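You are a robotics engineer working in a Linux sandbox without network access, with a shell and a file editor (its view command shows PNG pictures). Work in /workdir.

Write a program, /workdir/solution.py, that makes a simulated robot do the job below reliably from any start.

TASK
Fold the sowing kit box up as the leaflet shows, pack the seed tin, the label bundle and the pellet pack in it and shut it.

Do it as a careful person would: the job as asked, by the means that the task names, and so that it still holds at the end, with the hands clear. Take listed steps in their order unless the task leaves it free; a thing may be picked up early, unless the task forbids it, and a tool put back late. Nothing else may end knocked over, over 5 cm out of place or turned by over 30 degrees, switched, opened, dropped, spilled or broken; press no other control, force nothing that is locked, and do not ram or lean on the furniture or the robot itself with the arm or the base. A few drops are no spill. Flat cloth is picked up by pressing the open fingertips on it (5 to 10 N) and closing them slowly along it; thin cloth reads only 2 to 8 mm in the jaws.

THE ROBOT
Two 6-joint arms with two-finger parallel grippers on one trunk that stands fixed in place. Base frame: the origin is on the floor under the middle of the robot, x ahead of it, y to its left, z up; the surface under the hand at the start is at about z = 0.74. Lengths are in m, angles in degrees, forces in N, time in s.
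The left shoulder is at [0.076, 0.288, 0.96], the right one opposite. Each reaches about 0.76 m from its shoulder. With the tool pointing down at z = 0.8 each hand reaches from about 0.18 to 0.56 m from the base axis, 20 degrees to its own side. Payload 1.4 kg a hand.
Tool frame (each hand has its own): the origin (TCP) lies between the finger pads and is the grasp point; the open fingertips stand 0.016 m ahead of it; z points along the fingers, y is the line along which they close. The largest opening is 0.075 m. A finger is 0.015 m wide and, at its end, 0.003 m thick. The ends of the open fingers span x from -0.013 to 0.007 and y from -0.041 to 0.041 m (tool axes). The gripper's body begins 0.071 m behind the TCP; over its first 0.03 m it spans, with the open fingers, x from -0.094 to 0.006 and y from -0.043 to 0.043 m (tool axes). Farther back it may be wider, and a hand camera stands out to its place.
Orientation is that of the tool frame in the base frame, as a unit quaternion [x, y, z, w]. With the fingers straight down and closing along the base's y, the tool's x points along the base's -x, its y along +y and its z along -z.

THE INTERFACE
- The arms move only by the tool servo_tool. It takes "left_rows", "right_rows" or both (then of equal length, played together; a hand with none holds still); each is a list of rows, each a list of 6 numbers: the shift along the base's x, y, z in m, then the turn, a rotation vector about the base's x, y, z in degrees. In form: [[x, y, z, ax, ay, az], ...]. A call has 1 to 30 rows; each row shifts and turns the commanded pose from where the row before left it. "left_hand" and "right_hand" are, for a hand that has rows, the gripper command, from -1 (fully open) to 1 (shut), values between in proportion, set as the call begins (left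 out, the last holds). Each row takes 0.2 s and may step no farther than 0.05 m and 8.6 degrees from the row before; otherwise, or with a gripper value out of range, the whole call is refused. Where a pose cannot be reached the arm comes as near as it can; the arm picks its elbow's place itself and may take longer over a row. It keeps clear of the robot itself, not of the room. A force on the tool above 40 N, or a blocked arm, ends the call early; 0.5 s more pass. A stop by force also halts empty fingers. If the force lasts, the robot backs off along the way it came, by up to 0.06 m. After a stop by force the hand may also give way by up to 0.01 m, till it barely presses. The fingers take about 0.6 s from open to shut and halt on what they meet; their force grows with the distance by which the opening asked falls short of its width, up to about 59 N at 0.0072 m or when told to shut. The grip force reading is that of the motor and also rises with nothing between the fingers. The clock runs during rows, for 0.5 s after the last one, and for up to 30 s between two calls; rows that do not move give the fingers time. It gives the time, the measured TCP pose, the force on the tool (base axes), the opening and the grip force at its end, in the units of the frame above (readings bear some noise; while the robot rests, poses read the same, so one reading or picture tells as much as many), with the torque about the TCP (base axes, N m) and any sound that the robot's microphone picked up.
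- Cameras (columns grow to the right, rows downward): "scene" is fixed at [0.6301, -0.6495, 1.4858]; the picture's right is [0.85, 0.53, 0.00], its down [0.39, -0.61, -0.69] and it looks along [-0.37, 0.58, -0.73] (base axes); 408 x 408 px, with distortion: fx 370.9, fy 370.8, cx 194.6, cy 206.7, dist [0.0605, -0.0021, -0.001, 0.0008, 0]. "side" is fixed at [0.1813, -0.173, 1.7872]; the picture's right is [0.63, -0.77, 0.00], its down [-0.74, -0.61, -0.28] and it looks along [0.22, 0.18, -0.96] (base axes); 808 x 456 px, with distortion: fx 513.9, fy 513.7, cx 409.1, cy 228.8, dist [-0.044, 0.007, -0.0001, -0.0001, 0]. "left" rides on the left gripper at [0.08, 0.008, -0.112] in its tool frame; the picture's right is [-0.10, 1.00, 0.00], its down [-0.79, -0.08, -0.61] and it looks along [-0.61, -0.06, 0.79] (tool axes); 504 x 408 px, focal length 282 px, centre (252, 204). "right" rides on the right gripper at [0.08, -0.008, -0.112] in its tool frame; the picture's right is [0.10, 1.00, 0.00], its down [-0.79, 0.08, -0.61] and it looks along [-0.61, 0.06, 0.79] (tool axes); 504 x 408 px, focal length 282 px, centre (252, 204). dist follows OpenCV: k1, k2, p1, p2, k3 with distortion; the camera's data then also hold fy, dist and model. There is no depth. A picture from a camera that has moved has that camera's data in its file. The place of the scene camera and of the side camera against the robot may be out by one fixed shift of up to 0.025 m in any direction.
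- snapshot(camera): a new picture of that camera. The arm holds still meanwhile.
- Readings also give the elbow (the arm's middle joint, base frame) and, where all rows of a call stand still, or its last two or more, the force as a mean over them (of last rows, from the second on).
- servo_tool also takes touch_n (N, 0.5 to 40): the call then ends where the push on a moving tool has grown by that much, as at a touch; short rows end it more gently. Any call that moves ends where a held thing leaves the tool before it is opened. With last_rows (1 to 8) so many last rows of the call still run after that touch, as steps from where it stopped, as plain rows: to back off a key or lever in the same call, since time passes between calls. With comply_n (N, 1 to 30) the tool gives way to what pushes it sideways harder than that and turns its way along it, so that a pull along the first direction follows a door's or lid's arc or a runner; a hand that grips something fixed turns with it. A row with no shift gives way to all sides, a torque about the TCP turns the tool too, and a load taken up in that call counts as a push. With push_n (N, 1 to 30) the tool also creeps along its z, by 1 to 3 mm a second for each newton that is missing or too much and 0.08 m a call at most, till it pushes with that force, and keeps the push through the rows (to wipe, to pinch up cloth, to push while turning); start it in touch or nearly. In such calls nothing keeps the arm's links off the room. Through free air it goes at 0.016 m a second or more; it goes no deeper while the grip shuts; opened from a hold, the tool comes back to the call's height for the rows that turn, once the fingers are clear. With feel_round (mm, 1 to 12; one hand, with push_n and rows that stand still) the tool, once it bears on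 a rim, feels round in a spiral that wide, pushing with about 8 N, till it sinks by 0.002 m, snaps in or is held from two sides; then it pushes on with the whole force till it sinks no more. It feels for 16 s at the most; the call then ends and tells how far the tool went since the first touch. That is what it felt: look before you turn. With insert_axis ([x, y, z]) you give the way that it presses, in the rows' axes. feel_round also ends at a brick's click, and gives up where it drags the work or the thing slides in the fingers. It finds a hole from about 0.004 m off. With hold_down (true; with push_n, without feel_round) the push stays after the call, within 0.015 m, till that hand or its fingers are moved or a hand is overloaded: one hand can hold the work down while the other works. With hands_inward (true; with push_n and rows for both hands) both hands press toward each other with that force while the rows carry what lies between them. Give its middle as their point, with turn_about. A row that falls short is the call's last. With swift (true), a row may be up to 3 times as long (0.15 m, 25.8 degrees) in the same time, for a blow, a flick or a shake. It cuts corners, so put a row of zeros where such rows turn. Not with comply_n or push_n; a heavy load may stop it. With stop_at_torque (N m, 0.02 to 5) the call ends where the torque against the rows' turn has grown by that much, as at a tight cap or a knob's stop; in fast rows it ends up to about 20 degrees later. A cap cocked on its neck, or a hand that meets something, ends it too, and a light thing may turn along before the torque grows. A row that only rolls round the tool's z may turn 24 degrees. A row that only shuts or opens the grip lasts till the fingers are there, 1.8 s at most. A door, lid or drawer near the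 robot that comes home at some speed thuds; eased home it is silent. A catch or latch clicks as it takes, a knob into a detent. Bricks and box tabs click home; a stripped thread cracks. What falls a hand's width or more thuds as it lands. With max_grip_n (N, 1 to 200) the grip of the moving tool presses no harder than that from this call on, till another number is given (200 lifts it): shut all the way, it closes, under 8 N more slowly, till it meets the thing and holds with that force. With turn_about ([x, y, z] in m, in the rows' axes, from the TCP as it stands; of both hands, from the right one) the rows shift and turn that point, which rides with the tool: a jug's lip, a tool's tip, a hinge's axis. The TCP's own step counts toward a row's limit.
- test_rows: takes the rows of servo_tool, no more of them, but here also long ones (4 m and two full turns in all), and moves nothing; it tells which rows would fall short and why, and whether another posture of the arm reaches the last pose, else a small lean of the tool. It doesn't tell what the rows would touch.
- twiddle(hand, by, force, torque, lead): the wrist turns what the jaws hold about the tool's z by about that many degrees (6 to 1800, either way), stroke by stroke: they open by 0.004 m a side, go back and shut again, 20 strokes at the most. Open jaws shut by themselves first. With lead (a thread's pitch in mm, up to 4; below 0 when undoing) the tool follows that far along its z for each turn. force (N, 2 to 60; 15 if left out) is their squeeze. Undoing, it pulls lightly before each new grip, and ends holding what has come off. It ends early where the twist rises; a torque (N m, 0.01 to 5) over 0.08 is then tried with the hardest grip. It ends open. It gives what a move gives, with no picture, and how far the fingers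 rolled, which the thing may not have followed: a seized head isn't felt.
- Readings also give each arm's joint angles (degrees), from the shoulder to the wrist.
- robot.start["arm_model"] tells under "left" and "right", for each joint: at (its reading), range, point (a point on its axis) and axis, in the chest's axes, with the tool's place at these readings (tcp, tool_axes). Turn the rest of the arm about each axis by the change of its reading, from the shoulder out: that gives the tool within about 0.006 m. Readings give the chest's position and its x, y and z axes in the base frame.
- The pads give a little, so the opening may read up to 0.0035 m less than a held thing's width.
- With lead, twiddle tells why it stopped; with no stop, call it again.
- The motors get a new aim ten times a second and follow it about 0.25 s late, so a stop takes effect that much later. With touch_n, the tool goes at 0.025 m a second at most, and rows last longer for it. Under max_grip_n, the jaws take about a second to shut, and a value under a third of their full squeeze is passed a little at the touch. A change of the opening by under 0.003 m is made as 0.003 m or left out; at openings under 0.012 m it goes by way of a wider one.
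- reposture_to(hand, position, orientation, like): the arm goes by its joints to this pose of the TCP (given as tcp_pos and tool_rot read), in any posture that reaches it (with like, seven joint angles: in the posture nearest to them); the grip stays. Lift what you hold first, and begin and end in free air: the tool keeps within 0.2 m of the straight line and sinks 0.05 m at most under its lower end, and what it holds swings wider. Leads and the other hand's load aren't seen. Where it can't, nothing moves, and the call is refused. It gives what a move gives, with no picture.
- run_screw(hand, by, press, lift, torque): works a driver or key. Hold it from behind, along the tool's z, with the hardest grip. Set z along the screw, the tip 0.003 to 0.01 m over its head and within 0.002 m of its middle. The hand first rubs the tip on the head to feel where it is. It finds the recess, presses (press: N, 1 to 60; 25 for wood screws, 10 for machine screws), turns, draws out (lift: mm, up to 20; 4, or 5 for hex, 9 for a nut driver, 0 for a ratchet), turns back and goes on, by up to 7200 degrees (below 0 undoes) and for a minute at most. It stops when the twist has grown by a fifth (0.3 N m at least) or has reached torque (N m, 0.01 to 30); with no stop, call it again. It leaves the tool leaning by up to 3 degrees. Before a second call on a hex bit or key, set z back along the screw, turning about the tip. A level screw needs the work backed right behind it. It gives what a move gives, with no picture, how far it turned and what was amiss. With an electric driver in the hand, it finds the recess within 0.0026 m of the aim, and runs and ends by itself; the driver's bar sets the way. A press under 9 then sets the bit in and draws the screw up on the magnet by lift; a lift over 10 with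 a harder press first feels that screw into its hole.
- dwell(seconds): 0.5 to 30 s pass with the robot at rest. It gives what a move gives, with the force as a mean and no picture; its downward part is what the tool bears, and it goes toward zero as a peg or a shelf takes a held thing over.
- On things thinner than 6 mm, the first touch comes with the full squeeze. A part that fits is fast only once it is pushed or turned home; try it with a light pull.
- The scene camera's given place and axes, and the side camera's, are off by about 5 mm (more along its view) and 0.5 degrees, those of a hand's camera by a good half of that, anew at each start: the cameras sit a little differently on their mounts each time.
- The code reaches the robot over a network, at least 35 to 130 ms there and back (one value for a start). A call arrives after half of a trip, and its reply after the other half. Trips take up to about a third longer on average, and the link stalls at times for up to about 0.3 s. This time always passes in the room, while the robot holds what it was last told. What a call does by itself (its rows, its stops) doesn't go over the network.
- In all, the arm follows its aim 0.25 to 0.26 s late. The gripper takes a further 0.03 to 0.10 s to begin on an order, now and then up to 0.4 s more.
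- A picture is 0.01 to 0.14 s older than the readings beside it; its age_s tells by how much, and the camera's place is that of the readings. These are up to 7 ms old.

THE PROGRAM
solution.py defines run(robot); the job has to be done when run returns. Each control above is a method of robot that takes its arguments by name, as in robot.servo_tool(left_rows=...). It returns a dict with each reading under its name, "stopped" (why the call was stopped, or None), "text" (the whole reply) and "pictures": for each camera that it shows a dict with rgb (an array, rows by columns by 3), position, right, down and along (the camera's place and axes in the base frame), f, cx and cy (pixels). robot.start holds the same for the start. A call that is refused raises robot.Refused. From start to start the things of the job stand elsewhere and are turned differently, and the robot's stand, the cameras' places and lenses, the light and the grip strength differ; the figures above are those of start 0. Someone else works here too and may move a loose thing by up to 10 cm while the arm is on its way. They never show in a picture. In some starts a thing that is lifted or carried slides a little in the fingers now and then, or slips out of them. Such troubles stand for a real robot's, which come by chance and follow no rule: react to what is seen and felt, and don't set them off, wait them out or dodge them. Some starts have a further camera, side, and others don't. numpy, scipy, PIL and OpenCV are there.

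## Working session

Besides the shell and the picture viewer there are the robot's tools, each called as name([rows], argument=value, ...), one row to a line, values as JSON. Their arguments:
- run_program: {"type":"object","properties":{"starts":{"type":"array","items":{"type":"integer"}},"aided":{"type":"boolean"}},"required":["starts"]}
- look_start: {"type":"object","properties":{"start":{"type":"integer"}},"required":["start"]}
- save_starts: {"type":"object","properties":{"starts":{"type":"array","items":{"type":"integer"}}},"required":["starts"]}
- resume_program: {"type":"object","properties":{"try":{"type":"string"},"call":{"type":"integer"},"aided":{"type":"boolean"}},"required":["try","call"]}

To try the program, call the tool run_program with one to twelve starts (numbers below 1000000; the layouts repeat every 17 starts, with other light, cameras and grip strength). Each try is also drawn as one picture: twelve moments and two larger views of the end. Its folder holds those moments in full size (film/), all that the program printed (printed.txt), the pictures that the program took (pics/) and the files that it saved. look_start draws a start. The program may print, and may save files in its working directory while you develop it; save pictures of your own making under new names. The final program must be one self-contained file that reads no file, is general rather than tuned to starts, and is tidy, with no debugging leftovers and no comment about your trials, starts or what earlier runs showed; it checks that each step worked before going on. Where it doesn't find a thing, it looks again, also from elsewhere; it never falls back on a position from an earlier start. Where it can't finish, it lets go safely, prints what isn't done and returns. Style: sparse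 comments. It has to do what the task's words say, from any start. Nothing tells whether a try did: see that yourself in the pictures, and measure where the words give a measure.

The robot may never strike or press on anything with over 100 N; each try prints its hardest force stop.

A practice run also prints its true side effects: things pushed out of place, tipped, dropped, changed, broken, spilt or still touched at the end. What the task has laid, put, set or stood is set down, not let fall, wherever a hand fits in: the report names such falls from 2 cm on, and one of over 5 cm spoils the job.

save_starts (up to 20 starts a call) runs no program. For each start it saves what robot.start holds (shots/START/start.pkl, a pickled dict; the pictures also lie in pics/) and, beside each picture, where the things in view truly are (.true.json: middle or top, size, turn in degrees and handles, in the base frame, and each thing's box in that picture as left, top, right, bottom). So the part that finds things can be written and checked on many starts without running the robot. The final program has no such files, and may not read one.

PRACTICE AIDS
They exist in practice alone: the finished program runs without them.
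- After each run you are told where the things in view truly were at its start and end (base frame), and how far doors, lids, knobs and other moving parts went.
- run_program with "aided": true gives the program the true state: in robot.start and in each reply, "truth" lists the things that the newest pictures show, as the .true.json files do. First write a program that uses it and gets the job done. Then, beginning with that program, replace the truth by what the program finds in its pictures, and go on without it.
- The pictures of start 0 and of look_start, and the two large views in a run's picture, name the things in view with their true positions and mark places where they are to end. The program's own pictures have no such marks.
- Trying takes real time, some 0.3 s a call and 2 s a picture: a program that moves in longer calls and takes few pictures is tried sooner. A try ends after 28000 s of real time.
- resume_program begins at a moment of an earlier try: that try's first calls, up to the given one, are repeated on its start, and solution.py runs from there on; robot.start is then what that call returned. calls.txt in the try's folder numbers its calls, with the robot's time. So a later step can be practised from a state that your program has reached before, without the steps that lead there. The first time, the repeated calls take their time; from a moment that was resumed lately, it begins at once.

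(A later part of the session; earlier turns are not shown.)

```bash
cd /workdir && cat src/f_two.py
```

```text
    def stances(self, hand, spots, states, press):
        """Ways to press on the card with shut fingers: room, spheres, and what hold() needs."""
        R = leaning(*grid(range(0, 360, 45), (0, 15, 30, 42), range(0, 360, 30)))
        R = R[np.unique(np.round(R.reshape(-1, 9), 3) + 0.0, axis=0, return_index=True)[1]]
        corner = CORNERS[np.argmin(R[:, 2] @ CORNERS.T, axis=1)]
        found = []
        for rank, spot in enumerate(spots):
            place = self.box.world(vec(*spot, CARD))
            q, margin = ik(hand, place - apply(R, corner), R)
            keep = np.flatnonzero(margin > 7)
            room = np.minimum(margin[keep] - 4, 20)
            for box in states:
                room = np.minimum(room, self.rooms(hand, q[keep], 0, box, box.flat()))
            for i, r in zip(keep, room):
                if r > 3:
                    weak = max(press - most_press(hand, q[i], corner[i]), 0)
                    found.append((r - 0.3 * rank - 8 * (1 + R[i, 2, 2]) - weak, q[i], (hand, place, R[i], corner[i], press)))
        return sorted(found, key=lambda f: -f[0])[:400]

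    def pair(self, works, spots, states, press, push, what):
        """The best way for one hand to work while the other holds against its push.
        Works are (room, cost, hand, joints, aimed joints, width, result)."""
        best, result = -np.inf, None
        holds = {}
        for room, cost, hand, q, aims, width, value in sorted(works, key=lambda w: w[1] - worth(w[0]))[:120]:
            other = OTHER[hand]
            if other not in holds:
                found = self.stances(other, spots, states, press)
                postures = [[f[1], pressing(*f[2], -0.65 * push * (1, 1, 0))] for f in found]
                holds[other] = found, np.array(postures).reshape(-1, 2, 6)
            found, postures = holds[other]
            if not found or worth(room) - cost <= best:
                continue
            gaps = [sphere_gap(arm_spheres(hand, path, width)[:, None], arm_spheres(other, postures[:, k], 0)[None]).min(0)
                    for k, path in enumerate((q, aims))]
            twist = np.abs(np.cross(fk(hand, q)[0].mean(0) - [f[2][1] for f in found], push)[:, 2])
            quality = np.minimum([f[0] for f in found], joint_room(postures[:, 1]) + 4) - 600 * np.maximum(twist - 0.25, 0) ** 2
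            total = worth(np.minimum.reduce([(gaps[0] - 0.012) * 500, (gaps[1] + 0.002) * 500, 0 * quality + room])) + 0.4 * quality - 8 - cost
            i = np.argmax(total)
            if total[i] > best:
                best, result = total[i], (value, found[i][2], total[i])
        if result is None:
            raise Trouble(f'no way to reach {what} with both hands')
        return result

    def hold(self, hand, place, R, point, press):
        arms = self.arms
        self.travel(hand, solve(hand, place + 0.07 * EZ, R, point), 0)
        lead = arms.settle(hand, place + 0.008 * EZ, R, point, 0.003)
        arms.move(hand, solve(hand, place + lead, R, point, -3 * EZ), step=0.004)
        place = np.r_[arms.point(hand, point)[:2], place[2]]
        arms.move(hand, pressing(hand, place, R, point, press), step=0.012)
        self.holder = hand, place, R, point, press
        self.held_at = arms.point(hand, point)

    def let_go(self):
        if not self.holder:
            return
        hand, place, R, point, _ = self.holder
        self.holder = None
        place = np.r_[self.arms.point(hand, point)[:2], place[2]]
        self.arms.move(hand, [solve(hand, place + h * EZ, R, point) for h in (0, 0.02, 0.07)], step=0.02)

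    def slid(self):
        hand, _, _, point, _ = self.holder
        return (self.arms.point(hand, point) - self.held_at) * (1, 1, 0)

    def bear(self, hand, path, push, width=None, **options):
        """Moves the working hand while the holding one takes up its push."""
        other, place, R, corner, press = self.holder
        paths = {hand: path, other: [pressing(other, place, R, corner, press, -0.65 * push * (1, 1, 0))]}
        self.arms.run(paths, None if width is None else {hand: width}, **{'step': 0.012, **options})

    def follow(self, hand, places, R, point, forces, widths=None, limit=14, stride=0.008, **options):
        """Leads a point of the tool along places on the box, a stride ahead of where it has got to."""
        arms = self.arms
        way = np.r_[0, np.cumsum(np.linalg.norm(np.diff(places, axis=0), axis=1))]
        lead, felt, goal, stuck = np.zeros(6), forces[0], 0, 0
        for _ in range(int(2 * way[-1] / stride) + 6):
            aim = solve(hand, places[goal] + self.slid(), R[goal], point[goal], forces[goal]) + lead
            self.bear(hand, [aim], felt, None if widths is None else widths[goal], **options)
            here, felt = arms.point(hand, point[goal]) - self.slid(), arms.force(hand, point[goal])
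            at = np.argmin(np.linalg.norm(places - here, axis=1))
            say('      err', goal, at, fmt((places[goal] - here) @ self.box.axes * 1e3, 0), 'slid', fmt(self.slid() @ self.box.axes * 1e3, 0), 'ff', fmt(forces[goal] @ self.box.axes), 'felt', fmt(felt @ self.box.axes))
            stuck += np.linalg.norm(felt) > limit or -felt[2] > most_press(hand, arms.joints(hand), point[goal]) - 1
            if way[at] > way[-1] - 0.0015 or stuck > 1:
                break
            if not stuck:
                lead += 0.75 * (solve(hand, places[goal] + self.slid(), R[goal], point[goal]) - arms.joints(hand))
                goal = min(np.searchsorted(way, way[at] + stride), len(way) - 1)
        return at

    def touching(self, box, name, spot, R, shape):
        """Where the tool must be to touch the outer face of a panel with its nose over a spot; and the point that touches."""
        _, crease, out, outline = PANELS[name]
        axes, t = box.frames()[name]
        local = axes.T @ R
        p = np.r_[spot, 0] - local @ shape[0]
        points = p[:, None] + shape @ np.swapaxes(local, 1, 2)
        over = ((points[..., :2] > outline.min(0) - 0.007) & (points[..., :2] < outline.max(0) + 0.007)).all(-1)
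        depth = np.where(over, points[..., 2], -1)
        p[:, 2] -= depth.max(1)
        weight = np.exp((depth - depth.max(1, keepdims=True)) / 0.0005)
        return p @ axes.T + t, (weight @ shape) / weight.sum(1, keepdims=True)

    def pushing(self, box, creases, place):
        """The force at a place that holds these creases as the box has them."""
        levers = [np.cross(axis, place - point) for point, axis in map(box.hinge, creases)]
        moments = [self.box.spring(n, box.angles[n]) for n in creases]
        return np.linalg.lstsq(np.r_[levers, 0.006 * np.eye(3)], np.r_[moments, 0, 0, 0], rcond=None)[0]

    def take_hold(self, stance, hand, q, width):
        """Keeps the present hold where it leaves room for the other hand's path, else takes the new one."""
        if self.holder:
            here = self.box.local(self.holder[1])
            near = sphere_gap(arm_spheres(hand, q, width), self.arms.spheres(self.holder[0])).min() < 0.025
            if self.holder[0] == hand or near or np.linalg.norm(here - self.box.local(stance[1])) > 0.03:
                self.let_go()
        if not self.holder:
            self.park(hand)
            self.hold(*stance)

    def push(self, name, states, spot, creases, spots, press=20):
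        """Pushes a panel through these states with shut fingers."""
        box, arms = self.box, self.arms
        angles = vec(*[s.angles[name] for s in states])
        way = box.hinge(name)[1][2]
        turns = (0, 0.45, 0.8) if abs(way) > 0.5 else (0,)
        azimuth, tilt, spin, turn = grid(range(0, 360, 45), (0, 15, 30, 42), range(0, 360, 30), turns)
        shape, works = finger_points(0), []
        for hand in HANDS:
            keep = np.arange(len(spin))
            score = np.full(len(spin), 20.0)
            cost = 0.08 * tilt
            joints = np.zeros((len(spin), 6, 6))
            for k, n in enumerate(np.linspace(0, len(states) - 1, 6).round().astype(int)):
                R = leaning(azimuth[keep], tilt[keep], spin[keep] + way * turn[keep] * angles[n])
                p, point = self.touching(states[n], name, spot, R, shape)
                joints[keep, k], margin = ik(hand, p, R)
                ok = margin > 4
                keep, margin, point = keep[ok], margin[ok], point[ok]
                room = self.rooms(hand, joints[keep, k], 0, states[n], [name], tip=-1)
                score[keep] = np.minimum(score[keep], np.minimum(margin, room))
                stand_off = apply(R[ok], point - NOSE) @ states[n].frames()[name][0][:, 2]
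                cost[keep] += (140 if k < 4 else 50) * np.maximum(stand_off - 0.008, 0)
                keep = keep[score[keep] > 2]
            works += [(score[i], cost[i], hand, joints[i], joints[i], 0, (hand, i)) for i in keep]
        middle = states[len(states) // 2]
        place = middle.frames()[name][0] @ np.r_[spot, 0] + middle.frames()[name][1]
        (hand, i), stance, _ = self.pair(works, spots, states[::len(states) // 4], press, self.pushing(middle, creases, place), 'the ' + name)
        say(name, hand, azimuth[i], tilt[i], spin[i], turn[i], 'hold', stance[0], fmt(box.local(stance[1]) * 1e3), fmt(-stance[2][:, 2], 2))
        R = leaning(azimuth[i], tilt[i], spin[i] + way * turn[i] * angles)
        p, point = map(np.concatenate, zip(*[self.touching(s, name, spot, r[None], shape) for s, r in zip(states, R)]))
        places = p + apply(R, point)
        say('   contact', fmt(np.linalg.norm(point - NOSE, axis=1)[::6] * 1e3, 0), fmt([1e3 * (r @ (c - NOSE)) @ s.frames()[name][0][:, 2] for r, c, s in zip(R, point, states)][::6], 0))
        forces = [0.8 * self.pushing(s, creases, c) for s, c in zip(states, places)]
        self.take_hold(stance, hand, ik(hand, p, R)[0], 0)
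        start = places[0] - 0.016 * states[0].frames()[name][0][:, 2]
        self.travel(hand, solve(hand, start + 0.05 * EZ, R[0], point[0]), 0)
        arms.move(hand, solve(hand, start, R[0], point[0]), step=0.015)
        self.follow(hand, places, R, point, forces)
        back = np.flatnonzero(angles > rest_after(angles[-1]) - 35)[::-4]
        path = [solve(hand, places[k], R[k], point[k]) for k in back]
        last = back[-1]
        arms.move(hand, path + [solve(hand, places[last] + 0.05 * EZ, R[last], point[last])], step=0.02)

    def fold_ear(self, name, bend, spots):
        box = self.box
        side, crease, out, _ = PANELS[name]
        spot = vec(np.sign(crease[0]) * 0.099, crease[1] + 0.044 * out[1])
        states = [box.bent({name: a, side: np.interp(a, (0, 40, 150), (box.angles[side], min(box.angles[side], 81), min(box.angles[side], 81) - 4))}) for a in np.linspace(box.angles[name], bend, 49)]
        self.push(name, states, spot, [name], spots)
        box.angles[name] = rest_after(bend)

    def right_side(self, name, spots):
        box = self.box
        states = [box.bent({name: a}) for a in np.linspace(box.angles[name], 92, 13)]
        self.push(name, states, vec(np.sign(PANELS[name][1][0]) * 0.118, 0), [name], spots)

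    def astride_works(self, out, states, places, rolls, points, widths, forces, skip, cost=0.0):
        """The ways to lead a finger along places with the jaws across a crease."""
        works = []
        for hand, flip, lean in itertools.product(HANDS, (1, -1), range(-40, 41, 10)):
            R, point = self.astride_tool(out, rolls, points, flip, lean)
            q, margin = ik(hand, places - apply(R, point), R)
            if margin.min() > 3:
                aims = vec(*[solve(hand, *pose) for pose in zip(places, R, point, forces)])
                room = min(self.rooms(hand, a, w, s, skip) for a, w, s in zip(q, widths, states))
                room = min(room, margin.min(), joint_room(aims).min() + 4, 500 * trunk_gap(arm_spheres(hand, aims, WIDE)).min() + 4, 20)
                works.append((room, 0.15 * abs(lean) + cost, hand, q, aims, np.mean(widths), (hand, flip, lean, q)))
        return works

    def astride_tool(self, out, rolls, points, flip, lean):
        corner = low_corner(self.box.axes @ astride(out, 0, lean, flip))
        return self.box.axes @ astride(out, rolls, lean, flip), points * (1, flip, 1) + corner * EX

    def edge_path(self, name, states, spot, rolls, widths, bites):
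        """How the outer finger carries a flap by its edge through these states, its tip so far below that edge."""
        _, crease, out, _ = PANELS[name]
        frames = [s.frames()[name] for s in states]
        edge = crease + spot * np.cross(out, EZ) + reach_of(name) * out - CARD / 2 * EZ
        edges, radial = vec(*[t + R @ edge for R, t in frames]), vec(*[R @ out for R, _ in frames])
        slope = wrap(np.degrees(np.arctan2(radial[:, 2], radial @ self.box.axes @ out)) - 90) + 90
        bites = np.minimum(bites, np.where(slope < 90, (edges[:, 2] - TABLE - 0.004) / cosd(rolls), 1))
        down = np.where((slope > 90 + rolls)[:, None], radial, rot(self.box.hinge(name)[1], rolls) @ EZ)
        return edges - bites[:, None] * down, np.c_[0 * widths, widths / 2, 0 * widths + TIP], edges, radial

    def wall_path(self, name, angles, spot, last_roll):
        states = [self.box.bent({name: a}) for a in angles]
        rolls, widths = np.interp(angles, (50, 130), (-10, last_roll)), np.interp(angles, (45, 90), (0.05, 0.02))
        places, points, edges, radial = self.edge_path(name, states, spot, rolls, widths, np.interp(angles, (80, 130), (0.015, 0.008)))
        forces = vec(*[0.8 * self.pushing(s, [name], p) for s, p in zip(states, edges)])
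        return states, places, rolls, points, widths, forces - np.interp(angles, (20, 55), (4.5, 0))[:, None] * radial

    def fold_over(self, name, bend, spots, holds):
        """Bends a flap whose edge is off the table right over, so that it springs back to upright."""
        arms, out = self.arms, PANELS[name][2]
        works = []
        for spot, last_roll in itertools.product(spots, (-25, -10, 10)):
            path = self.wall_path(name, np.linspace(self.box.angles[name], bend, 7), spot, last_roll)
            found = self.astride_works(out, *path, self.box.flat() + [name], 0.05 * abs(last_roll + 10) + 40 * abs(spot - spots[0]))
            works += [(*w[:6], (*w[6], spot, last_roll)) for w in found]
        (hand, flip, lean, q, spot, last_roll), stance, _ = self.pair(works, holds, path[0], 16, path[5][1], 'the ' + name)
        say(name, hand, flip, lean, spot, last_roll, 'hold', stance[0], fmt(self.box.local(stance[1]) * 1e3), fmt(-stance[2][:, 2] @ self.box.axes, 2))
        self.take_hold(stance, hand, q, 0.04)
        angles = np.linspace(self.box.angles[name], bend, 61)
        states, places, rolls, points, widths, forces = self.wall_path(name, angles, spot, last_roll)
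        R, point = self.astride_tool(out, rolls, points, flip, lean)
        self.come_to(hand, places[0] + 0.01 * self.box.axes @ out, R[0], point[0], widths[0])
        at = self.follow(hand, places, R, point, forces, widths, limit=27)
        back = np.flatnonzero((angles > 62) & (angles <= max(angles[at], 70)))[::-4]
        self.leave(hand, places[back], R[back], point[back], 0.03)
        self.box.angles[name] = max(rest_after(angles[at]), self.box.angles[name])

    def come_to(self, hand, place, R, point, width):
        self.travel(hand, solve(hand, place + self.slid() + 0.06 * EZ, R, point), width)
        self.arms.settle(hand, place + self.slid(), R, point, 0.003)

    def leave(self, hand, places, R, point, width=None):
        path = [solve(hand, p + self.slid(), r, c) for p, r, c in zip(places, R, point)]
        self.bear(hand, path + [solve(hand, places[-1] + self.slid() + 0.055 * EZ, R[-1], point[-1])], np.zeros(3), width, step=0.02)

    def front(self, wall, over):
        top = np.interp(over, (0, 120, 180), (0, 25, 65))
        return self.box.but(front_wall=wall, wall_top=top, inner_wall=over - top)

    def raise_front(self, holds):
        arms, angles = self.arms, self.box.angles
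        first, begun = angles['front wall'], angles['wall top'] + angles['inner wall']
        wall = np.linspace(first, 92, 61)
        states = [self.front(a, np.interp(a, (first, first + 12, 92), (begun, max(begun, 42), max(begun, 58)))) for a in wall]
        rolls, widths = 0 * wall - 25, 0 * wall + 0.04
        places, points, edges, _ = self.edge_path('inner wall', states, 0, rolls, widths, np.interp(wall, (40, 70), (0.026, 0.018)))
        forces = vec(*[0.8 * self.pushing(s, FRONT, p) for s, p in zip(states, edges)])
        path = [a[::10] for a in (states, places, rolls, points, widths, forces)]
        (hand, flip, lean, q), stance, _ = self.pair(self.astride_works(-EY, *path, FRONT), holds, path[0], 14, forces[30], 'the front wall')
        say('front', hand, flip, lean, 'hold', stance[0], fmt(self.box.local(stance[1]) * 1e3), fmt(-stance[2][:, 2] @ self.box.axes, 2))
        self.take_hold(stance, hand, q, 0.04)
        R, point = self.astride_tool(-EY, rolls, points, flip, lean)
        self.come_to(hand, places[0] - 0.012 * self.box.axes[:, 1], R[0], point[0], 0.04)
        at = self.follow(hand, places, R, point, forces, widths, limit=9, stride=0.012)
        back = np.arange(at, min(at - 1, 14), -4)
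        self.leave(hand, places[back], R[back], point[back])
        self.box = self.front(rest_after(wall[at]), 25)

    def roll_path(self, spot):
        """The inner fingertip bears on the inner wall while the outer finger comes to back the front wall."""
        angles = self.box.angles
        first, begun = angles['front wall'], angles['wall top'] + angles['inner wall']
        hooked = begun > 70
        wall = np.r_[np.linspace(first, 91, 30), np.full(41, 91)]
        over = np.r_[np.interp(range(30), (18, 29), (begun, max(begun, 50))), np.linspace(max(begun, 50), 180, 42)[1:]]
        rolls = np.interp(over, (100, 150, 180), (-25, 0, 8))
        states = [self.front(a, b) for a, b in zip(wall, over)]
        frames = [s.frames() for s in states]
        hover = np.interp(wall, (80, 91), (0.006 * hooked, 0))
        places = vec(*[f['inner wall'][0] @ (spot, y, -h) + f['inner wall'][1] for f, h, y in zip(frames, hover, np.interp(over, (90, 150), (-0.165, -0.17)))])
        outside = vec(*[np.linspace((0, -0.08, 0), (0, -0.1255, 0), 46) @ f['front wall'][0].T + f['front wall'][1] for f in frames])
        spans = (outside - places[:, None]) @ self.box.axes @ astride(-EY, rolls, 0, 1)
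        widths = np.where(spans[..., 2] < 0.003, spans[..., 1], 0).max(1)
        widths = widths if hooked else np.maximum(widths, np.interp(over, (90, 135), (0.056, 0.025), right=0))
        forces = vec(*[0.8 * self.pushing(s, FRONT[int(a > 85):], p) for s, a, p in zip(states, wall, places)])
        if hooked:
            forces[:30] = np.linspace(1, 4, 30)[:, None] * self.box.axes[:, 1]
        backed = np.clip((over - 110) / 25, 0, 1)[:, None]
        points = np.c_[0 * widths, -widths / 2 - np.interp(over, (60, 120), (0.003, 0)), 0 * widths + TIP]
        return states, places, rolls, points, widths, forces * (1 - backed) - 4 * backed * EZ

    def ridge_stance(self, hand, x, box, beside):
        """A way to lay the sloping back of the shut fingers across the wall top."""
        R = self.box.axes @ leaning(*grid((60, 75, 90, 105, 120, 240, 255, 270, 285, 300), (25, 33, 41), (0,)))
        R = R @ rot(EZ, np.degrees(np.arctan2(R[:, 2, 1], R[:, 2, 0])))
        place, point = self.box.world(vec(x, -0.072, 0.054)), vec(-0.012, 0, TIP - 0.009)
        q, margin = ik(hand, place - R @ point, R)
        room = np.minimum.reduce([margin - 3, self.rooms(hand, q, 0, box, FRONT + ['left front ear', 'right front ear']),
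                                  500 * sphere_gap(arm_spheres(hand, q, 0), beside) - 8])
        weak = vec(*[max(22 - most_press(hand, a, point), 0) for a in q])
        score = worth(room) - weak - 0.15 * np.abs(np.degrees(np.arccos(-R[:, 2, 2])) - 41)
        return score.max(), (hand, place, R[np.argmax(score)], point)

    def roll_front(self, holds):
        """Rolls the wall over the ears, holds it together and presses its tabs home with the other hand."""
        arms, works = self.arms, []
        for spot in (0.035, -0.035):
            path = [a[::10] for a in self.roll_path(spot)]
            for room, cost, hand, q, aims, width, value in self.astride_works(-EY, *path, FRONT + ['left front ear', 'right front ear', 'base']):
                beside = arm_spheres(hand, q[-1], 0.01)
                score, ridge = max((self.ridge_stance(OTHER[hand], x * spot, path[0][-1], beside) for x in (-0.7, -1.3)), key=lambda r: r[0])
                works.append((room, cost + 0.7 * (20 - score), hand, q, aims, width, (*value, spot, ridge)))
        (hand, flip, lean, q, spot, ridge), stance, total = self.pair(works, holds, path[0], 14, path[5][3], 'the front wall')
        states, places, rolls, points, widths, forces = self.roll_path(spot)
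        say('roll', round(total, 1), hand, flip, lean, spot, 'hold', stance[0], fmt(self.box.local(stance[1]) * 1e3), fmt(-stance[2][:, 2] @ self.box.axes, 2),
            'top', fmt(self.box.local(ridge[1]) * 1e3), fmt(-ridge[2][:, 2] @ self.box.axes, 2), fmt(ridge[2][:, 0] @ self.box.axes, 2), fmt(widths[::5] * 1e3, 0))
        self.take_hold(stance, hand, q, 0.04)
        R, point = self.astride_tool(-EY, rolls, points, flip, lean)
        self.come_to(hand, places[0] - 0.014 * self.box.axes[:, 1] + 0.004 * EZ, R[0], point[0], widths[0])
        at = self.follow(hand, places, R, point, forces, widths, limit=20, max_grip_n=22)
        say('jaws', arms.jaws(hand, 0, 22), arms.reading[hand + '_grip_force'])
        here = arms.point(hand, point[-1])
        self.bear(hand, [solve(hand, here, R[-1], point[-1], -8 * EZ)], np.zeros(3))
        self.let_go()
        other, place, axes, corner = ridge
        place = place + (arms.point(hand, NOSE) - place) @ self.box.axes[:, 1] * self.box.axes[:, 1]
        self.hold(other, place, axes, corner, 6)
        for f in (10, 14, 18, 22, 26):
            arms.move(other, pressing(other, self.holder[1], axes, corner, f), step=0.012)
        arms.move(hand, solve(hand, here, R[-1], point[-1]))
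        arms.jaws(hand, 0.014)
        self.leave(hand, here[None], R[-1:], point[-1:], 0.04)
        self.let_go()

    def lift_edge(self, name, spots):
        """One fingertip pins the card beside a crease while the other catches the flap's edge and rolls it up."""
        arms, box = self.arms, self.box
        _, crease, out, _ = PANELS[name]
        inset = 0.0035 if name == 'inner wall' else 0.009
        width, span = reach_of(name) + inset + 0.011, reach_of(name) * cosd(box.angles[name]) + inset
        parked = {h: arm_spheres(OTHER[h], PARK[OTHER[h]], WIDE) for h in HANDS}

        def pad(R, flip, opening, share=1.0):
            return vec(low_corner(R), -flip * (opening / 2 + 0.001) * (2 * share - 1), TIP)

        options = []
        for hand, flip, lean, spot, top in itertools.product(HANDS, (1, -1), range(-30, 31, 10), spots, (55, 48, 42)):
            place = box.world(crease + spot * np.cross(out, EZ) - inset * out + CARD / 2 * EZ)
            R = box.axes @ astride(out, np.linspace(-3, top, 4), lean, flip)
            point = pad(R[0], flip, width)
            q, margin = ik(hand, place - R @ point, R)
            if margin.min() > 2:
                aims = vec(*[pressing(hand, place, r, point, 20) for r in R])
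                margin = min(margin.min(), joint_room(aims).min() + 3, 500 * trunk_gap(arm_spheres(hand, aims, WIDE)).min())
                weak = max(19 - most_press(hand, q[0], point), 0)
                cost = 0.25 * abs(lean) + 30 * abs(spot - spots[0]) + 1.5 * weak + (55 - top) ** 2 / 30
                keywords = dict(width=width, box=box, skip=box.flat() + [name], other=parked[hand])
                options.append((cost, hand, q, margin, keywords, (hand, flip, lean, top, place)))
        hand, flip, lean, top, place = self.choose(options, 'the ' + name)
        say('lift', name, hand, flip, lean, top, fmt(box.local(place) * 1e3))
        axis, flat = box.hinge(name)[1], box.angles[name] < 5
        R = box.axes @ astride(out, -2.6 if flat else 2, lean, flip)

        def at(place, roll, opening, press, share=1.0):
            axes, point = rot(axis, roll) @ R, pad(R, flip, opening, share)
            return pressing(hand, place + axes @ (point - pad(R, flip, opening)), axes, point, press)

        def anchor():
            return arms.point(hand, pad(R, flip, arms.width(hand)))

        self.let_go()
        self.park(OTHER[hand])
        self.travel(hand, at(place + 0.06 * EZ, 0, width, 0), width)
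        lead = arms.settle(hand, place + 0.008 * EZ, R, pad(R, flip, width))
        arms.move(hand, at(place + lead, 0, width, 2), step=0.004)
        arms.move(hand, at(np.r_[anchor()[:2], place[2]], 0, width, 19, 0.6 if flat else 1), step=0.012)
        arms.move(hand, at(anchor(), 0, span, 19, 0.75 if flat else 1), 0, step=0.002, max_grip_n=16)
        held = arms.jaws(hand, 0, 16, wait=2)
        say('  shut', round(held * 1e3, 1), 'expected', round(span * 1e3, 1))
        place, rolls = anchor(), np.linspace(0, top + 3, 20)
        if held > 0.02:
            arms.move(hand, [at(place, a, held - 0.007 * a / top, 19) for a in rolls[1:]])
        roll = rolls[-1] * (held > 0.02)
        arms.move(hand, at(anchor(), roll, width, 5), width, step=0.003, max_grip_n=200)
        place = anchor() - 0.004 * box.axes @ out
        arms.move(hand, [at(place + h * EZ, roll * share, width, 0) for h, share in ((0.006, 1), (0.012, 0.6), (0.03, 0.2), (0.07, 0))])
```

```bash
cd /workdir && cat src/g_lid.py; cat dev/shim.py; cat mk oe; cat dev/dry.py; for t in t5 t3 t4 t8 t9; do echo "#### $t"; cat dev/$t.py; done; cat dev/plan.py
```

```text
    def drags(self, hand, spots, states, press):
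        """Ways to keep a fingertip on a spot of the card while the box moves through these states."""
        R = leaning(*grid(range(0, 360, 45), (0, 15, 30, 42), range(0, 360, 30)))
        R = R[np.unique(np.round(R.reshape(-1, 9), 3) + 0.0, axis=0, return_index=True)[1]]
        corner = CORNERS[np.argmin(R[:, 2] @ CORNERS.T, axis=1)]
        found = []
        for spot in spots:
            keep, room, joints = np.arange(len(R)), np.full(len(R), 20.0), np.zeros((len(R), len(states), 6))
            for k, box in enumerate(states):
                axes = rot(EZ, box.yaw - states[0].yaw) @ R[keep]
                joints[keep, k], margin = ik(hand, box.world(vec(*spot, CARD)) - apply(axes, corner[keep]), axes)
                keep, margin = keep[margin > 6], margin[margin > 6]
                room[keep] = np.minimum.reduce([room[keep], margin - 3, self.rooms(hand, joints[keep, k], 0, box, box.flat())])
                keep = keep[room[keep] > 2]
            found += [(worth(room[i]) - 8 * (1 + R[i, 2, 2]), joints[i], spot, R[i], corner[i]) for i in keep]
        return sorted(found, key=lambda f: -f[0])[:150]

    def shift(self, goal, spots, press=7):
        """Slides the box over the table under a fingertip of each hand."""
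        arms, box = self.arms, self.box
        start = vec(box.x, box.y, box.yaw)
        way = vec(*(goal[:2] - start[:2]), wrap(goal[2] - box.yaw))
        count = int(max(np.linalg.norm(way[:2]) / 0.02, abs(way[2]) / 5)) + 3
        states = [Box(*(start + t * way), box.angles) for t in np.linspace(0, 1, count)]
        left, right = found = [self.drags(h, spots, [Box(*(start + t * way), box.angles) for t in (0, 0.33, 0.67, 1)], press) for h in HANDS]
        if not left or not right:
            raise Trouble('no way to slide the box')
        spheres = [arm_spheres(h, vec(*[f[1] for f in fs]), 0) for h, fs in zip(HANDS, found)]
        gaps = vec(*[sphere_gap(s, spheres[1]).min(-1) for s in spheres[0]])
        span = np.linalg.norm(vec(*[f[2] for f in left])[:, None] - vec(*[f[2] for f in right]), axis=-1)
        score = worth(500 * gaps - 8) + vec(*[f[0] for f in left])[:, None] + [f[0] for f in right] + 60 * np.minimum(span, 0.2)
        score[span < 0.09] = -np.inf
        if score.max() == -np.inf:
            raise Trouble('no way to slide the box')
        chosen = {h: fs[i][2:] for h, fs, i in zip(HANDS, found, np.unravel_index(np.argmax(score), score.shape))}
        say('shift', round(score.max(), 1), *[f'{h} {c[0]} {fmt(-c[1][:, 2], 2)}' for h, c in chosen.items()])
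        self.let_go()
        for hand in HANDS:
            self.park(hand)
        local = {}
        for hand, (spot, R, corner) in chosen.items():
            self.hold(hand, box.world(vec(*spot, CARD)), R, corner, press)
            local[hand] = np.r_[box.local(self.held_at)[:2], CARD]
        lead = {h: np.zeros(3) for h in HANDS}
        for state in states[1:] + states[-1:] * 2:
            turn = rot(EZ, state.yaw - box.yaw)
            arms.run({h: [solve(h, state.world(local[h]) + lead[h], turn @ R, corner, -press * EZ)] for h, (_, R, corner) in chosen.items()}, step=0.015)
            for hand, (_, _, corner) in chosen.items():
                lead[hand] = np.clip(lead[hand] + 0.5 * (state.world(local[hand]) - arms.point(hand, corner)) * (1, 1, 0), -0.04, 0.04)
        self.box, self.holder = states[-1], None
        places = {h: np.r_[arms.point(h, corner)[:2], TABLE + CARD] for h, (_, _, corner) in chosen.items()}
        arms.run({h: [solve(h, places[h] + z * EZ, turn @ R, corner) for z in (0, 0.02, 0.07)] for h, (_, R, corner) in chosen.items()}, step=0.02)


import pickle
from PIL import Image
np.set_printoptions(precision=4, suppress=True, linewidth=170)
OFF0 = {'left': np.array([-0.6, -0.09, 0.01, -0.27, 2.12, -2.8]), 'right': np.array([0.29, 0.12, 0.14, 0.64, -1.96, -2.59])}
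_f = None
MOCK = globals().get('MOCK', False)
STATE = pickle.loads(STATE_BYTES) if STATE_BYTES else None
def say(*a):
    global _f
    if _f is None: _f = open('out.txt', 'w')
    print(*a, file=_f, flush=True)
def fmt(v, n=1): return '[' + ' '.join(f'{x:.{n}f}' for x in v) + ']'
SHORT = {n: ''.join(w[0] for w in n.split()).upper() for n in PANELS}
class Spy:
    def __init__(s, robot):
        s.robot = robot; s.start = robot.start; s.Refused = robot.Refused; s.n = 0; s.truth = {}; s.job = None; s.log = []; s.last = robot.start; s.verbose = True; s.note(robot.start); s.prev = ''
        s.aim = {h: (np.array(s.start[h + '_tcp_pos']), Rot.from_quat(s.start[h + '_tool_rot']).as_matrix()) for h in HANDS}; s.states = {}
        if STATE: s.n = STATE['n']; s.aim = dict(STATE['aim']); s.truth = {**STATE['truth'], **s.truth}
    def keep(s):
        if MOCK: return
        j = s.job
        s.states[s.n] = dict(n=s.n, aim=dict(s.aim), truth=dict(s.truth), holder=j and j.holder, held_at=getattr(j, 'held_at', None), reading={k: v for k, v in s.last.items() if k not in ('pictures', 'text', 'truth')}, offset=j and j.arms.offset)
        pickle.dump(s.states, open('states.pkl', 'wb'))
    def note(s, r):
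        t = r.get('truth')
        if t: s.fresh = {x['name'].replace('sowing kit box ', ''): x for x in t}; s.truth.update(s.fresh)
    def box(s):
        b = s.truth['sowing kit box']; c = b['centre']
        A = [(PANELS[k][1][:2], np.array(s.fresh[k]['pivot'][:2]) - c[:2]) for k in ('left side', 'right side', 'back wall', 'front wall') if k in s.fresh]
        y2 = np.degrees(np.arctan2(sum(a[0] * b[1] - a[1] * b[0] for a, b in A), sum(a @ b for a, b in A))) if A else b['yaw']
        return Box(c[0], c[1], b['yaw'] + 0.5 * np.clip(wrap(y2 - b['yaw']), -1, 1), {n: s.truth[n]['now'] if n in s.truth and n != 'base' else 0.0 for n in PANELS})
    def state(s):
        if 'sowing kit box' not in s.truth: return ''
        b = s.box(); t = s.truth['sowing kit box']['tilt']
        return f'box {b.x*1e3:.0f} {b.y*1e3:.0f} {b.yaw:.1f}' + (f' tilt{t}' if t else ''), {SHORT[n]: round(a) for n, a in b.angles.items()}
    def servo_tool(s, **k):
        r = s.robot.servo_tool(**k); s.n += 1; s.note(r); s.last = r
        for h in HANDS:
            if True:
                p, R = s.aim[h]
                for row in k.get(h + '_rows', []): p = p + row[:3]; R = Rot.from_rotvec(row[3:], degrees=True).as_matrix() @ R
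                s.aim[h] = (np.array(r[h + '_tcp_pos']), Rot.from_quat(r[h + '_tool_rot']).as_matrix()) if r['stopped'] else (p, R)
        s.keep()
        odd = [f'{k}: {str(v)[:90]}' for k, v in r.items() if k not in s.start and 'joints allow' not in k and 'mean force' not in k and 'so far' not in k]
        if s.verbose or odd:
            o = f'#{s.n}'; st = s.state()
            for h in HANDS:
                if h + '_rows' in k and s.job:
                    a = s.job.arms; a.reading = r; b = s.box() if st else s.job.box
                    o += f" {h[0].upper()}{fmt(b.local(a.point(h, NOSE)) * 1e3, 0) if b else ''} w{r[h + '_width'] * 1e3:.0f} f{fmt(-np.array(r[h + '_force']) @ (b.axes if b else np.eye(3)), 0)}"
            if st:
                if s.prev:
                    o += ' ' + ' '.join(f'{n}={a}' for n, a in st[1].items() if a != s.prev[1][n]) + (' ' + st[0] if st[0] != s.prev[0] else '')
                s.prev = st
            if any('would meet' in x for x in odd):
                a = s.job.arms; P = {}
                for h in HANDS:
                    p, R = a.aim[h]
                    for row in k.get(h + '_rows', []): p = p + row[:3]; R = Rot.from_rotvec(row[3:], degrees=True).as_matrix() @ R
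                    P[h] = arm_spheres(h, ik(h, p, R)[0], a.width(h))
                odd.append(f'GAP {sphere_gap(*P.values()):.3f} trunk {min(trunk_gap(x) for x in P.values()):.3f}')
            say(o, *odd)
        return r
    def reposture_to(s, hand, position, orientation):
        r = s.robot.reposture_to(hand=hand, position=position, orientation=orientation); s.n += 1; s.note(r); s.last = r
        s.aim[hand] = np.array(position), Rot.from_quat(orientation).as_matrix(); s.keep()
        say(f'#{s.n} reposture', hand, fmt((np.array(r[hand + '_tcp_pos']) - position) * 1e3), r['stopped']); return r
    def snapshot(s, camera):
        r = s.robot.snapshot(camera=camera); s.n += 1; s.note(r); s.keep(); return r
    def photo(s, camera, name):
        r = s.snapshot(camera); Image.fromarray(r['pictures'][camera]['rgb']).save(name + '.png')
        s.log.append((camera, name, {k: v for k, v in {**s.last, **r}.items() if k != 'text'})); pickle.dump(s.log, open('log.pkl', 'wb'))
    def __getattr__(s, k): return getattr(s.robot, k)
    def summary(s):
        st = s.state(); say('==', st[0], ' '.join(f'{n}={a}' for n, a in st[1].items() if a))
def aided_job(robot, **known):
    spy = Spy(robot)
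    for n in PANELS:
        k = SHORT[n]
        if k in known and n not in spy.truth: spy.truth[n] = {'now': known[k]}
    spy = spy; job = Job(spy); spy.job = job; job.arms.offset = {h: OFF0[h].copy() for h in HANDS}
    def see():
        if MOCK and job.box: return
        spy.snapshot('side'); job.box = spy.box(); spy.summary()
    job.leaflet = Leaflet(vec(0.616, -0.056, TABLE), vec(0.530, 0.362, TABLE))
    def look(names=()):
        if MOCK:
            for n in names: job.box.angles[n] = job.box.angles[n] * 3 + 5 if job.box.angles[n] < 25 else 90
            return
        spy.snapshot('side'); b = spy.box(); job.box.angles.update({n: b.angles[n] for n in names}); spy.summary()
    job.look = look
    if STATE: job.arms.aim = dict(STATE['aim']); job.holder = STATE['holder']; job.held_at = STATE['held_at']
    job.see = see; see()
    return spy, job
#!/bin/bash
# mk test.py [start] [run call]
cd /workdir; python - "$3" "$4" > /tmp/state.py <<'P'
import sys,glob,pickle
b=pickle.dumps(pickle.load(open(glob.glob(f'runs/{sys.argv[1]}*/states.pkl')[0],'rb'))[int(sys.argv[2])]) if sys.argv[1] else None
print('\nSTATE_BYTES =',repr(b))
P
cat src/*.py /tmp/state.py dev/shim.py "$1" > solution.py; python dev/dry.py ${2:-0}
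#!/bin/bash
# log (latest, or of run $1) with the err lines joined to their calls
cat $(ls -d /workdir/runs/$1* | tail -1)/out.txt | python3 -c "
import sys,re
out=[]
for l in sys.stdin:
    l=l.rstrip()
    if l.startswith('      err') and out: out[-1]+=' |'+re.sub(r'slid \[-?0 -?0 0\] ','',l[5:]).replace('-0.0','0').replace('.0 ',' ')
    else: out.append(l)
print('\n'.join(re.sub(r'-0\b(?!\.)','0',l)[:230] for l in out))"
import sys,pickle,json,glob,os
import numpy as np
from scipy.spatial.transform import Rotation as Rot
src=open('/workdir/solution.py').read()
s=int(sys.argv[1]) if len(sys.argv)>1 else 0
seen=set()
class Mock:
    class Refused(Exception): pass
    def __init__(m):
        m.start=pickle.load(open(f'/workdir/shots/{s}/start.pkl','rb'));th={}
        for f in glob.glob(f'/workdir/shots/{s}/pics/*.true.json'):
            for t in json.load(open(f))['things']: th[t['name']]=t
        if G['STATE']: m.start.update(G['STATE']['reading']);th={('sowing kit box '+k if k in G['PANELS'] else k):v for k,v in G['STATE']['truth'].items()}
        m.start['truth']=list(th.values());m.r={k:v for k,v in m.start.items()};m.n=0
        m.aim={h:(np.array(m.r[h+'_tcp_pos']),Rot.from_quat(m.r[h+'_tool_rot']).as_matrix()) for h in('left','right')}
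        if G['STATE']: m.aim=dict(G['STATE']['aim'])
    def servo_tool(m,**k):
        m.n+=1;r=dict(m.r)
        for h in('left','right'):
            if h+'_rows' not in k: continue
            if h+'_hand' in k: r[h+'_width']=max((1-k[h+'_hand'])/2*0.075,0.0) if k[h+'_hand']<1 or k.get('max_grip_n',200)==200 else 0.003
            p,R=m.aim[h]
            for row in k[h+'_rows']:
                assert np.linalg.norm(row[:3])<=0.05 and np.linalg.norm(row[3:])<=8.6
                p=p+row[:3];R=Rot.from_rotvec(row[3:],degrees=True).as_matrix()@R
                q,mg=G['ik'](h,p,R)
                if mg<0 and (m.n,h) not in seen: seen.add((m.n,h));print('row out of reach, call',m.n,h,np.round(q),round(mg,1))
            m.aim[h]=p,R;off=G['OFF0'][h] if 'OFF0' in G else 0;qa=q+off;qt=qa.copy()
            tips=np.array([[0.0015,sg*(r[h+'_width']/2+0.001),0.016] for sg in(1,-1)]);F=np.zeros(2)
            for it in range(200):
                pp,RR=G['fk'](h,qt);z=(pp+tips@RR.T)[:,2]
                if it==0 and z.min()>0.743: break
                F=np.maximum(F+(0.743-z)*60,0)
                qt=0.5*qt+0.5*(qa+np.degrees(sum(G['jacobian'](h,qt,t)[2]*f for t,f in zip(tips,F))/G['STIFFNESS']))
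            pp,RR=G['fk'](h,qt-off);r[h+'_tcp_pos']=list(pp);r[h+'_tool_rot']=list(Rot.from_matrix(RR).as_quat());r[h+'_force']=[0,0,F.sum()]
            r[h+'_grip_force']=10
        m.r=r;return r
    def reposture_to(m,hand,position,orientation):
        m.aim[hand]=np.array(position),Rot.from_quat(orientation).as_matrix();return m.servo_tool(**{hand+'_rows':[[0]*6]})
    def snapshot(m,camera): m.n+=1;return {'stopped':None,'pictures':{camera:m.start['pictures'][camera]},'truth':m.start['truth']}
    def dwell(m,seconds): m.n+=1;return m.r
os.makedirs('/tmp/dry',exist_ok=True);os.chdir('/tmp/dry')
G={'__name__':'sol','MOCK':True};exec(compile(src,'solution.py','exec'),G);m=Mock();G['run'](m);print('dry ok, calls',m.n)
#### t5
def run(robot):
    spy,job=aided_job(robot)
    def lift(name,spots,least=13):
        for i in range(5):
            if job.box.angles[name]>least: break
            job.lift_edge(name,spots)
            if MOCK: job.box.angles[name]=20
            else: job.see()
    lift('left side',[0,0.03,-0.03]); lift('right side',[0,0.03,-0.03])
    for name,s in (('left side',-1),('right side',1)):
        job.fold_over(name,168,[0,0.03,-0.03],[(s*x,y) for y in (0.03,-0.03,0.06,-0.06,0.1,-0.1) for x in (-0.01,-0.04)])
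        if not MOCK: job.see()
    job.let_go();job.park('left');job.park('right');job.see()
#### t3
def run(robot):
    spy,job=aided_job(robot)
    def see(**k):
        if MOCK: job.box=job.box.but(**k)
        else: job.see()
    if MOCK: job.box=Box(.399,.089,15.9).but(left_side=86,right_side=89,left_front_ear=-28,left_back_ear=-28,right_front_ear=-17,right_back_ear=-17)
    say('STAGE lift')
    for i in range(5):
        if job.box.angles['inner wall']+job.box.angles['wall top']>11: break
        job.lift_edge('inner wall',[0,0.02,-0.02]); see(inner_wall=16)
    for name in ('left front ear','right front ear'):
        job.fold_ear(name,155,[(0,0.06),(0,0.1),(0,0.15),(0,0.2)]); see()
    for name in ('left back ear','right back ear'):
        job.fold_ear(name,155,[(0,-0.1),(0,-0.15)]); see()
    spots=[(0,0.04),(0.03,0.04),(-0.03,0.04)]
    for name in ('left side','right side'):
        if job.box.angles[name]<84: job.right_side(name,spots+[(0,0.1),(0,0.15),(0,-0.1)]); see()
    say('STAGE raise')
    job.raise_front(spots); see()
    say('STAGE roll')
    job.roll_front(spots); see()
    job.let_go();job.park('left');job.park('right');job.see()
#### t4
def run(robot):
    spy,job=aided_job(robot)
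    self=job;arms=job.arms
    holds=[(0,0.04),(0.03,0.04),(-0.03,0.04),(0,0.1)]
    spot=0
    path = [a[::10] for a in self.roll_path(spot)]
    works=[(w[0],w[1]*4,*w[2:]) for w in self.astride_works(-EY, *path, FRONT + ['left front ear', 'right front ear', 'base'])]
    (hand, flip, lean, q), stance, total = self.pair(works, holds, path[0], 14, path[5][3], 'the front wall')
    states, places, rolls, points, widths, forces = self.roll_path(spot)
    say('roll', round(total, 1), hand, flip, lean, spot, 'hold', stance[0], fmt(self.box.local(stance[1]) * 1e3), fmt(widths[::5] * 1e3, 0))
    self.take_hold(stance, hand, q, 0.04)
    R, point = self.astride_tool(-EY, rolls, points, flip, lean)
    self.come_to(hand, places[0] - 0.014 * self.box.axes[:, 1] + 0.004 * EZ, R[0], point[0], widths[0])
    at = self.follow(hand, places, R, point, forces, widths, limit=20, max_grip_n=22)
    say('jaws', arms.jaws(hand, 0.004, 22), arms.reading[hand + '_grip_force'])
    spy.photo('scene','a');spy.photo(hand,'b');spy.photo(OTHER[hand],'c')
#### t8
def run(robot):
    spy,job=aided_job(robot)
    self=job;arms=job.arms;hand='right'
    def tell(w):
        for c in ('side','right','scene'):
            spy.snapshot(c)
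            if 'wall top' in spy.fresh and 'inner wall' in spy.fresh: break
        else: w+=' STALE'
        a={n:spy.truth[n]['now'] for n in FRONT}
        b=job.box.bent(a);R,t=b.frames()['inner wall']
        say(w,c,fmt(a.values()),'tab',fmt(b.local(R@vec(0,-0.1808,0.0015)+t)*1e3,2))
    p,R=arms.pose(hand);here=arms.point(hand,NOSE)
    self.leave(hand,here[None]+0.02*EZ,R[None],NOSE[None])
    self.let_go();self.park('left');tell('free')
    box=job.box
    place=box.world(vec(0,-0.072,0.052));opts=[]
    for h in HANDS:
        for az,tilt,spin in zip(*grid(range(0,360,45),(0,10,20),(90,270))):
            R=box.axes@leaning(az,tilt,spin)
            q,m=ik(h,place-R@NOSE,R)
            opts.append((0.3*tilt+max(25-most_press(h,q,NOSE),0),h,q,m,dict(width=0,box=box,skip=FRONT+['left front ear','right front ear']),(h,R)))
    h,R=self.choose(opts,'top');say(h,fmt(-R[:,2]@box.axes,2),fmt(R[:,0]@box.axes,2))
    self.park(OTHER[h])
    self.hold(h,place,R,NOSE,6);tell('6')
    for f in (10,15,20,26):
        arms.move(h, pressing(h, self.holder[1], R, NOSE, f), step=0.012);tell(str(f))
    self.let_go();self.park(h);tell('free');robot.dwell(seconds=10);spy.n+=1;tell('later')
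#### t9
def run(robot):
    spy,job=aided_job(robot)
    def see(**k):
        if MOCK: job.box=job.box.but(**k)
        else: job.see()
    job.arms.adrift['right']=0.001
    job.park('left');job.park('right')
    job.shift(vec(0.37,-0.07,0),[(0,0),(0,0.16),(0,0.2),(0,0.24)]); job.park('left');job.park('right');see()
    say('STAGE fold')
    for name,s in (('left lid wing',-1),('right lid wing',1)):
        job.fold_over(name,172,[-s*0.013,s*0.012,-s*0.04],[(s*x,y) for y in (0.2,0.16,0.25,0.135) for x in (-0.035,-0.06)]);see()
    job.fold_over('lid flap',120,[0,0.03,-0.03],[(0,0.14),(0,0.16),(0,0.18)]);see()
    job.let_go();job.park('left');job.park('right');job.see()
"""Offline planning helpers: exec the sources with a fake robot."""
import glob,pickle,sys,time
import numpy as np
G={'__name__':'sol','MOCK':True,'STATE_BYTES':None}
src=''.join(open(f).read() for f in sorted(glob.glob('/workdir/src/*.py')))+open('/workdir/dev/shim.py').read()
exec(compile(src,'src','exec'),G);globals().update({k:v for k,v in G.items() if not k.startswith('__')})
LOG=[]
G['say']=lambda *a:LOG.append(' '.join(map(str,a)))
class Planned(Exception): pass
def planner(box,leaflet=((0.616,-0.056),(0.530,0.362))):
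    class R: start=pickle.load(open('/workdir/shots/0/start.pkl','rb'))
    job=Job(R());job.box=box;job.leaflet=Leaflet(vec(*leaflet[0],TABLE),vec(*leaflet[1],TABLE))
    def stop(*a,**k): raise Planned
    job.take_hold=job.let_go=stop
    pair=job.pair
    def spy(*a,**k):
        r=pair(*a,**k);LOG.append(f'score {r[2]:.1f}');return r
    job.pair=spy
    return job
def attempt(box,fn,*a,**k):
    LOG.clear();job=planner(box,**k);t=time.time()
    try: getattr(job,fn)(*a)
    except Planned: pass
    except Trouble as e: LOG.append('NO')
    return ' '.join(LOG)+f' ({time.time()-t:.1f}s)'
TRAY=dict(left_side=89,right_side=89,left_front_ear=90,right_front_ear=90,left_back_ear=85,right_back_ear=85,front_wall=90,wall_top=88,inner_wall=92)
```

```bash
cd /workdir && ls runs/049_start0 runs/049_start0/film runs/049_start0/pics | head -60; ./oe | cut -c1-170 | tail -30; ls pics
```

```text
runs/049_start0:
calls.txt
film
film.png
out.txt
pics
printed.txt
solution.py
states.pkl

runs/049_start0/film:
00_861s.png
01_861s.png
02_861s.png
03_910s.png
04_910s.png
05_910s.png
06_910s.png
07_910s.png
08_910s.png
09_924s.png
10_924s.png
11_924s.png

runs/049_start0/pics:
596_side.json
596_side.png
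597_side.json
597_side.png
619_side.json
619_side.png
#537 L[-10 240 10] w0 f[-1 0 0]
#538 L[-9 239 10] w0 f[0 -1 0]
#539 L[-7 239 10] w0 f[0 0 -1]
#540 L[-9 241 2] w0 f[1 -1 -4]
#541 L[-8 242 2] w0 f[-2 -1 -8]
#542 R[-5 4 74] w0 f[2 1 0]  box 371 -18 10.9
#543 R[-4 5 14] w0 f[0 0 -1]
#544 R[-6 3 2] w0 f[-1 -1 -4]
#545 R[-6 1 2] w0 f[1 1 -7]
#546 L[-8 240 2] w0 f[1 -3 -10] R[-6 0 2] w0 f[-2 -3 -5]
#547 L[-8 239 2] w0 f[1 -3 -11] R[-8 -4 1] w0 f[2 -2 -5]  box 372 -23 10.8
#548 L[-8 238 2] w0 f[3 -5 -12] R[-7 -12 2] w0 f[-1 -4 -4]  box 373 -36 9.3
#549 L[-7 237 2] w0 f[4 -4 -12] R[-8 -18 1] w0 f[-1 -2 -4]  box 374 -50 7.2
#550 L[-6 237 2] w0 f[4 -5 -11] R[-9 -18 1] w0 f[-1 -1 -4]  box 374 -52 6.9
#551 L[-6 236 2] w0 f[3 -7 -11] R[-9 -18 1] w0 f[-2 -2 -5]  box 374 -53 6.7
#552 L[-14 239 68] w0 f[2 0 0] R[-10 -18 71] w0 f[1 0 0]  box 374 -53 6.2
#553 L[33 435 241] w0 f[-1 0 -1]  box 374 -53 6.3
#554 R[-43 -328 243] w0 f[-2 0 0]
== box 374 -53 6.3 FW=89 WT=86 IW=93 LF=20 LS=89 LFE=90 LBE=82 LLW=22 RS=89 RFE=90 RBE=80 RLW=27
STAGE fold
left lid wing right 1 0 -0.012 -25 hold left [35.0 200.0 3.0] [0.26 -0.03 0.97]
#556 L[24 201 73] w0 f[1 0 0]  box 374 -53 6.4
#557 L[25 200 12] w0 f[-1 0 0]
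#558 L[27 199 11] w0 f[1 -1 0]
#559 L[29 198 11] w0 f[0 0 0]
#560 L[30 198 4] w0 f[1 0 -4]
#561 L[31 198 1] w0 f[-2 -1 -16]
#562 R[-39 106 128] w51 f[-7 15 -12]  box 374 -53 6.2
#563 R[-37 101 122] w51 f[-1 18 -30]
#564 R[-36 88 140] w50 f[0 0 0]  right hand out of reach, approached as far as the arm can: row 3 (row 3: the arm would meet the robot's body; short by 0.007 m and 0.0 de
m.png
m1.png
m2.png
```

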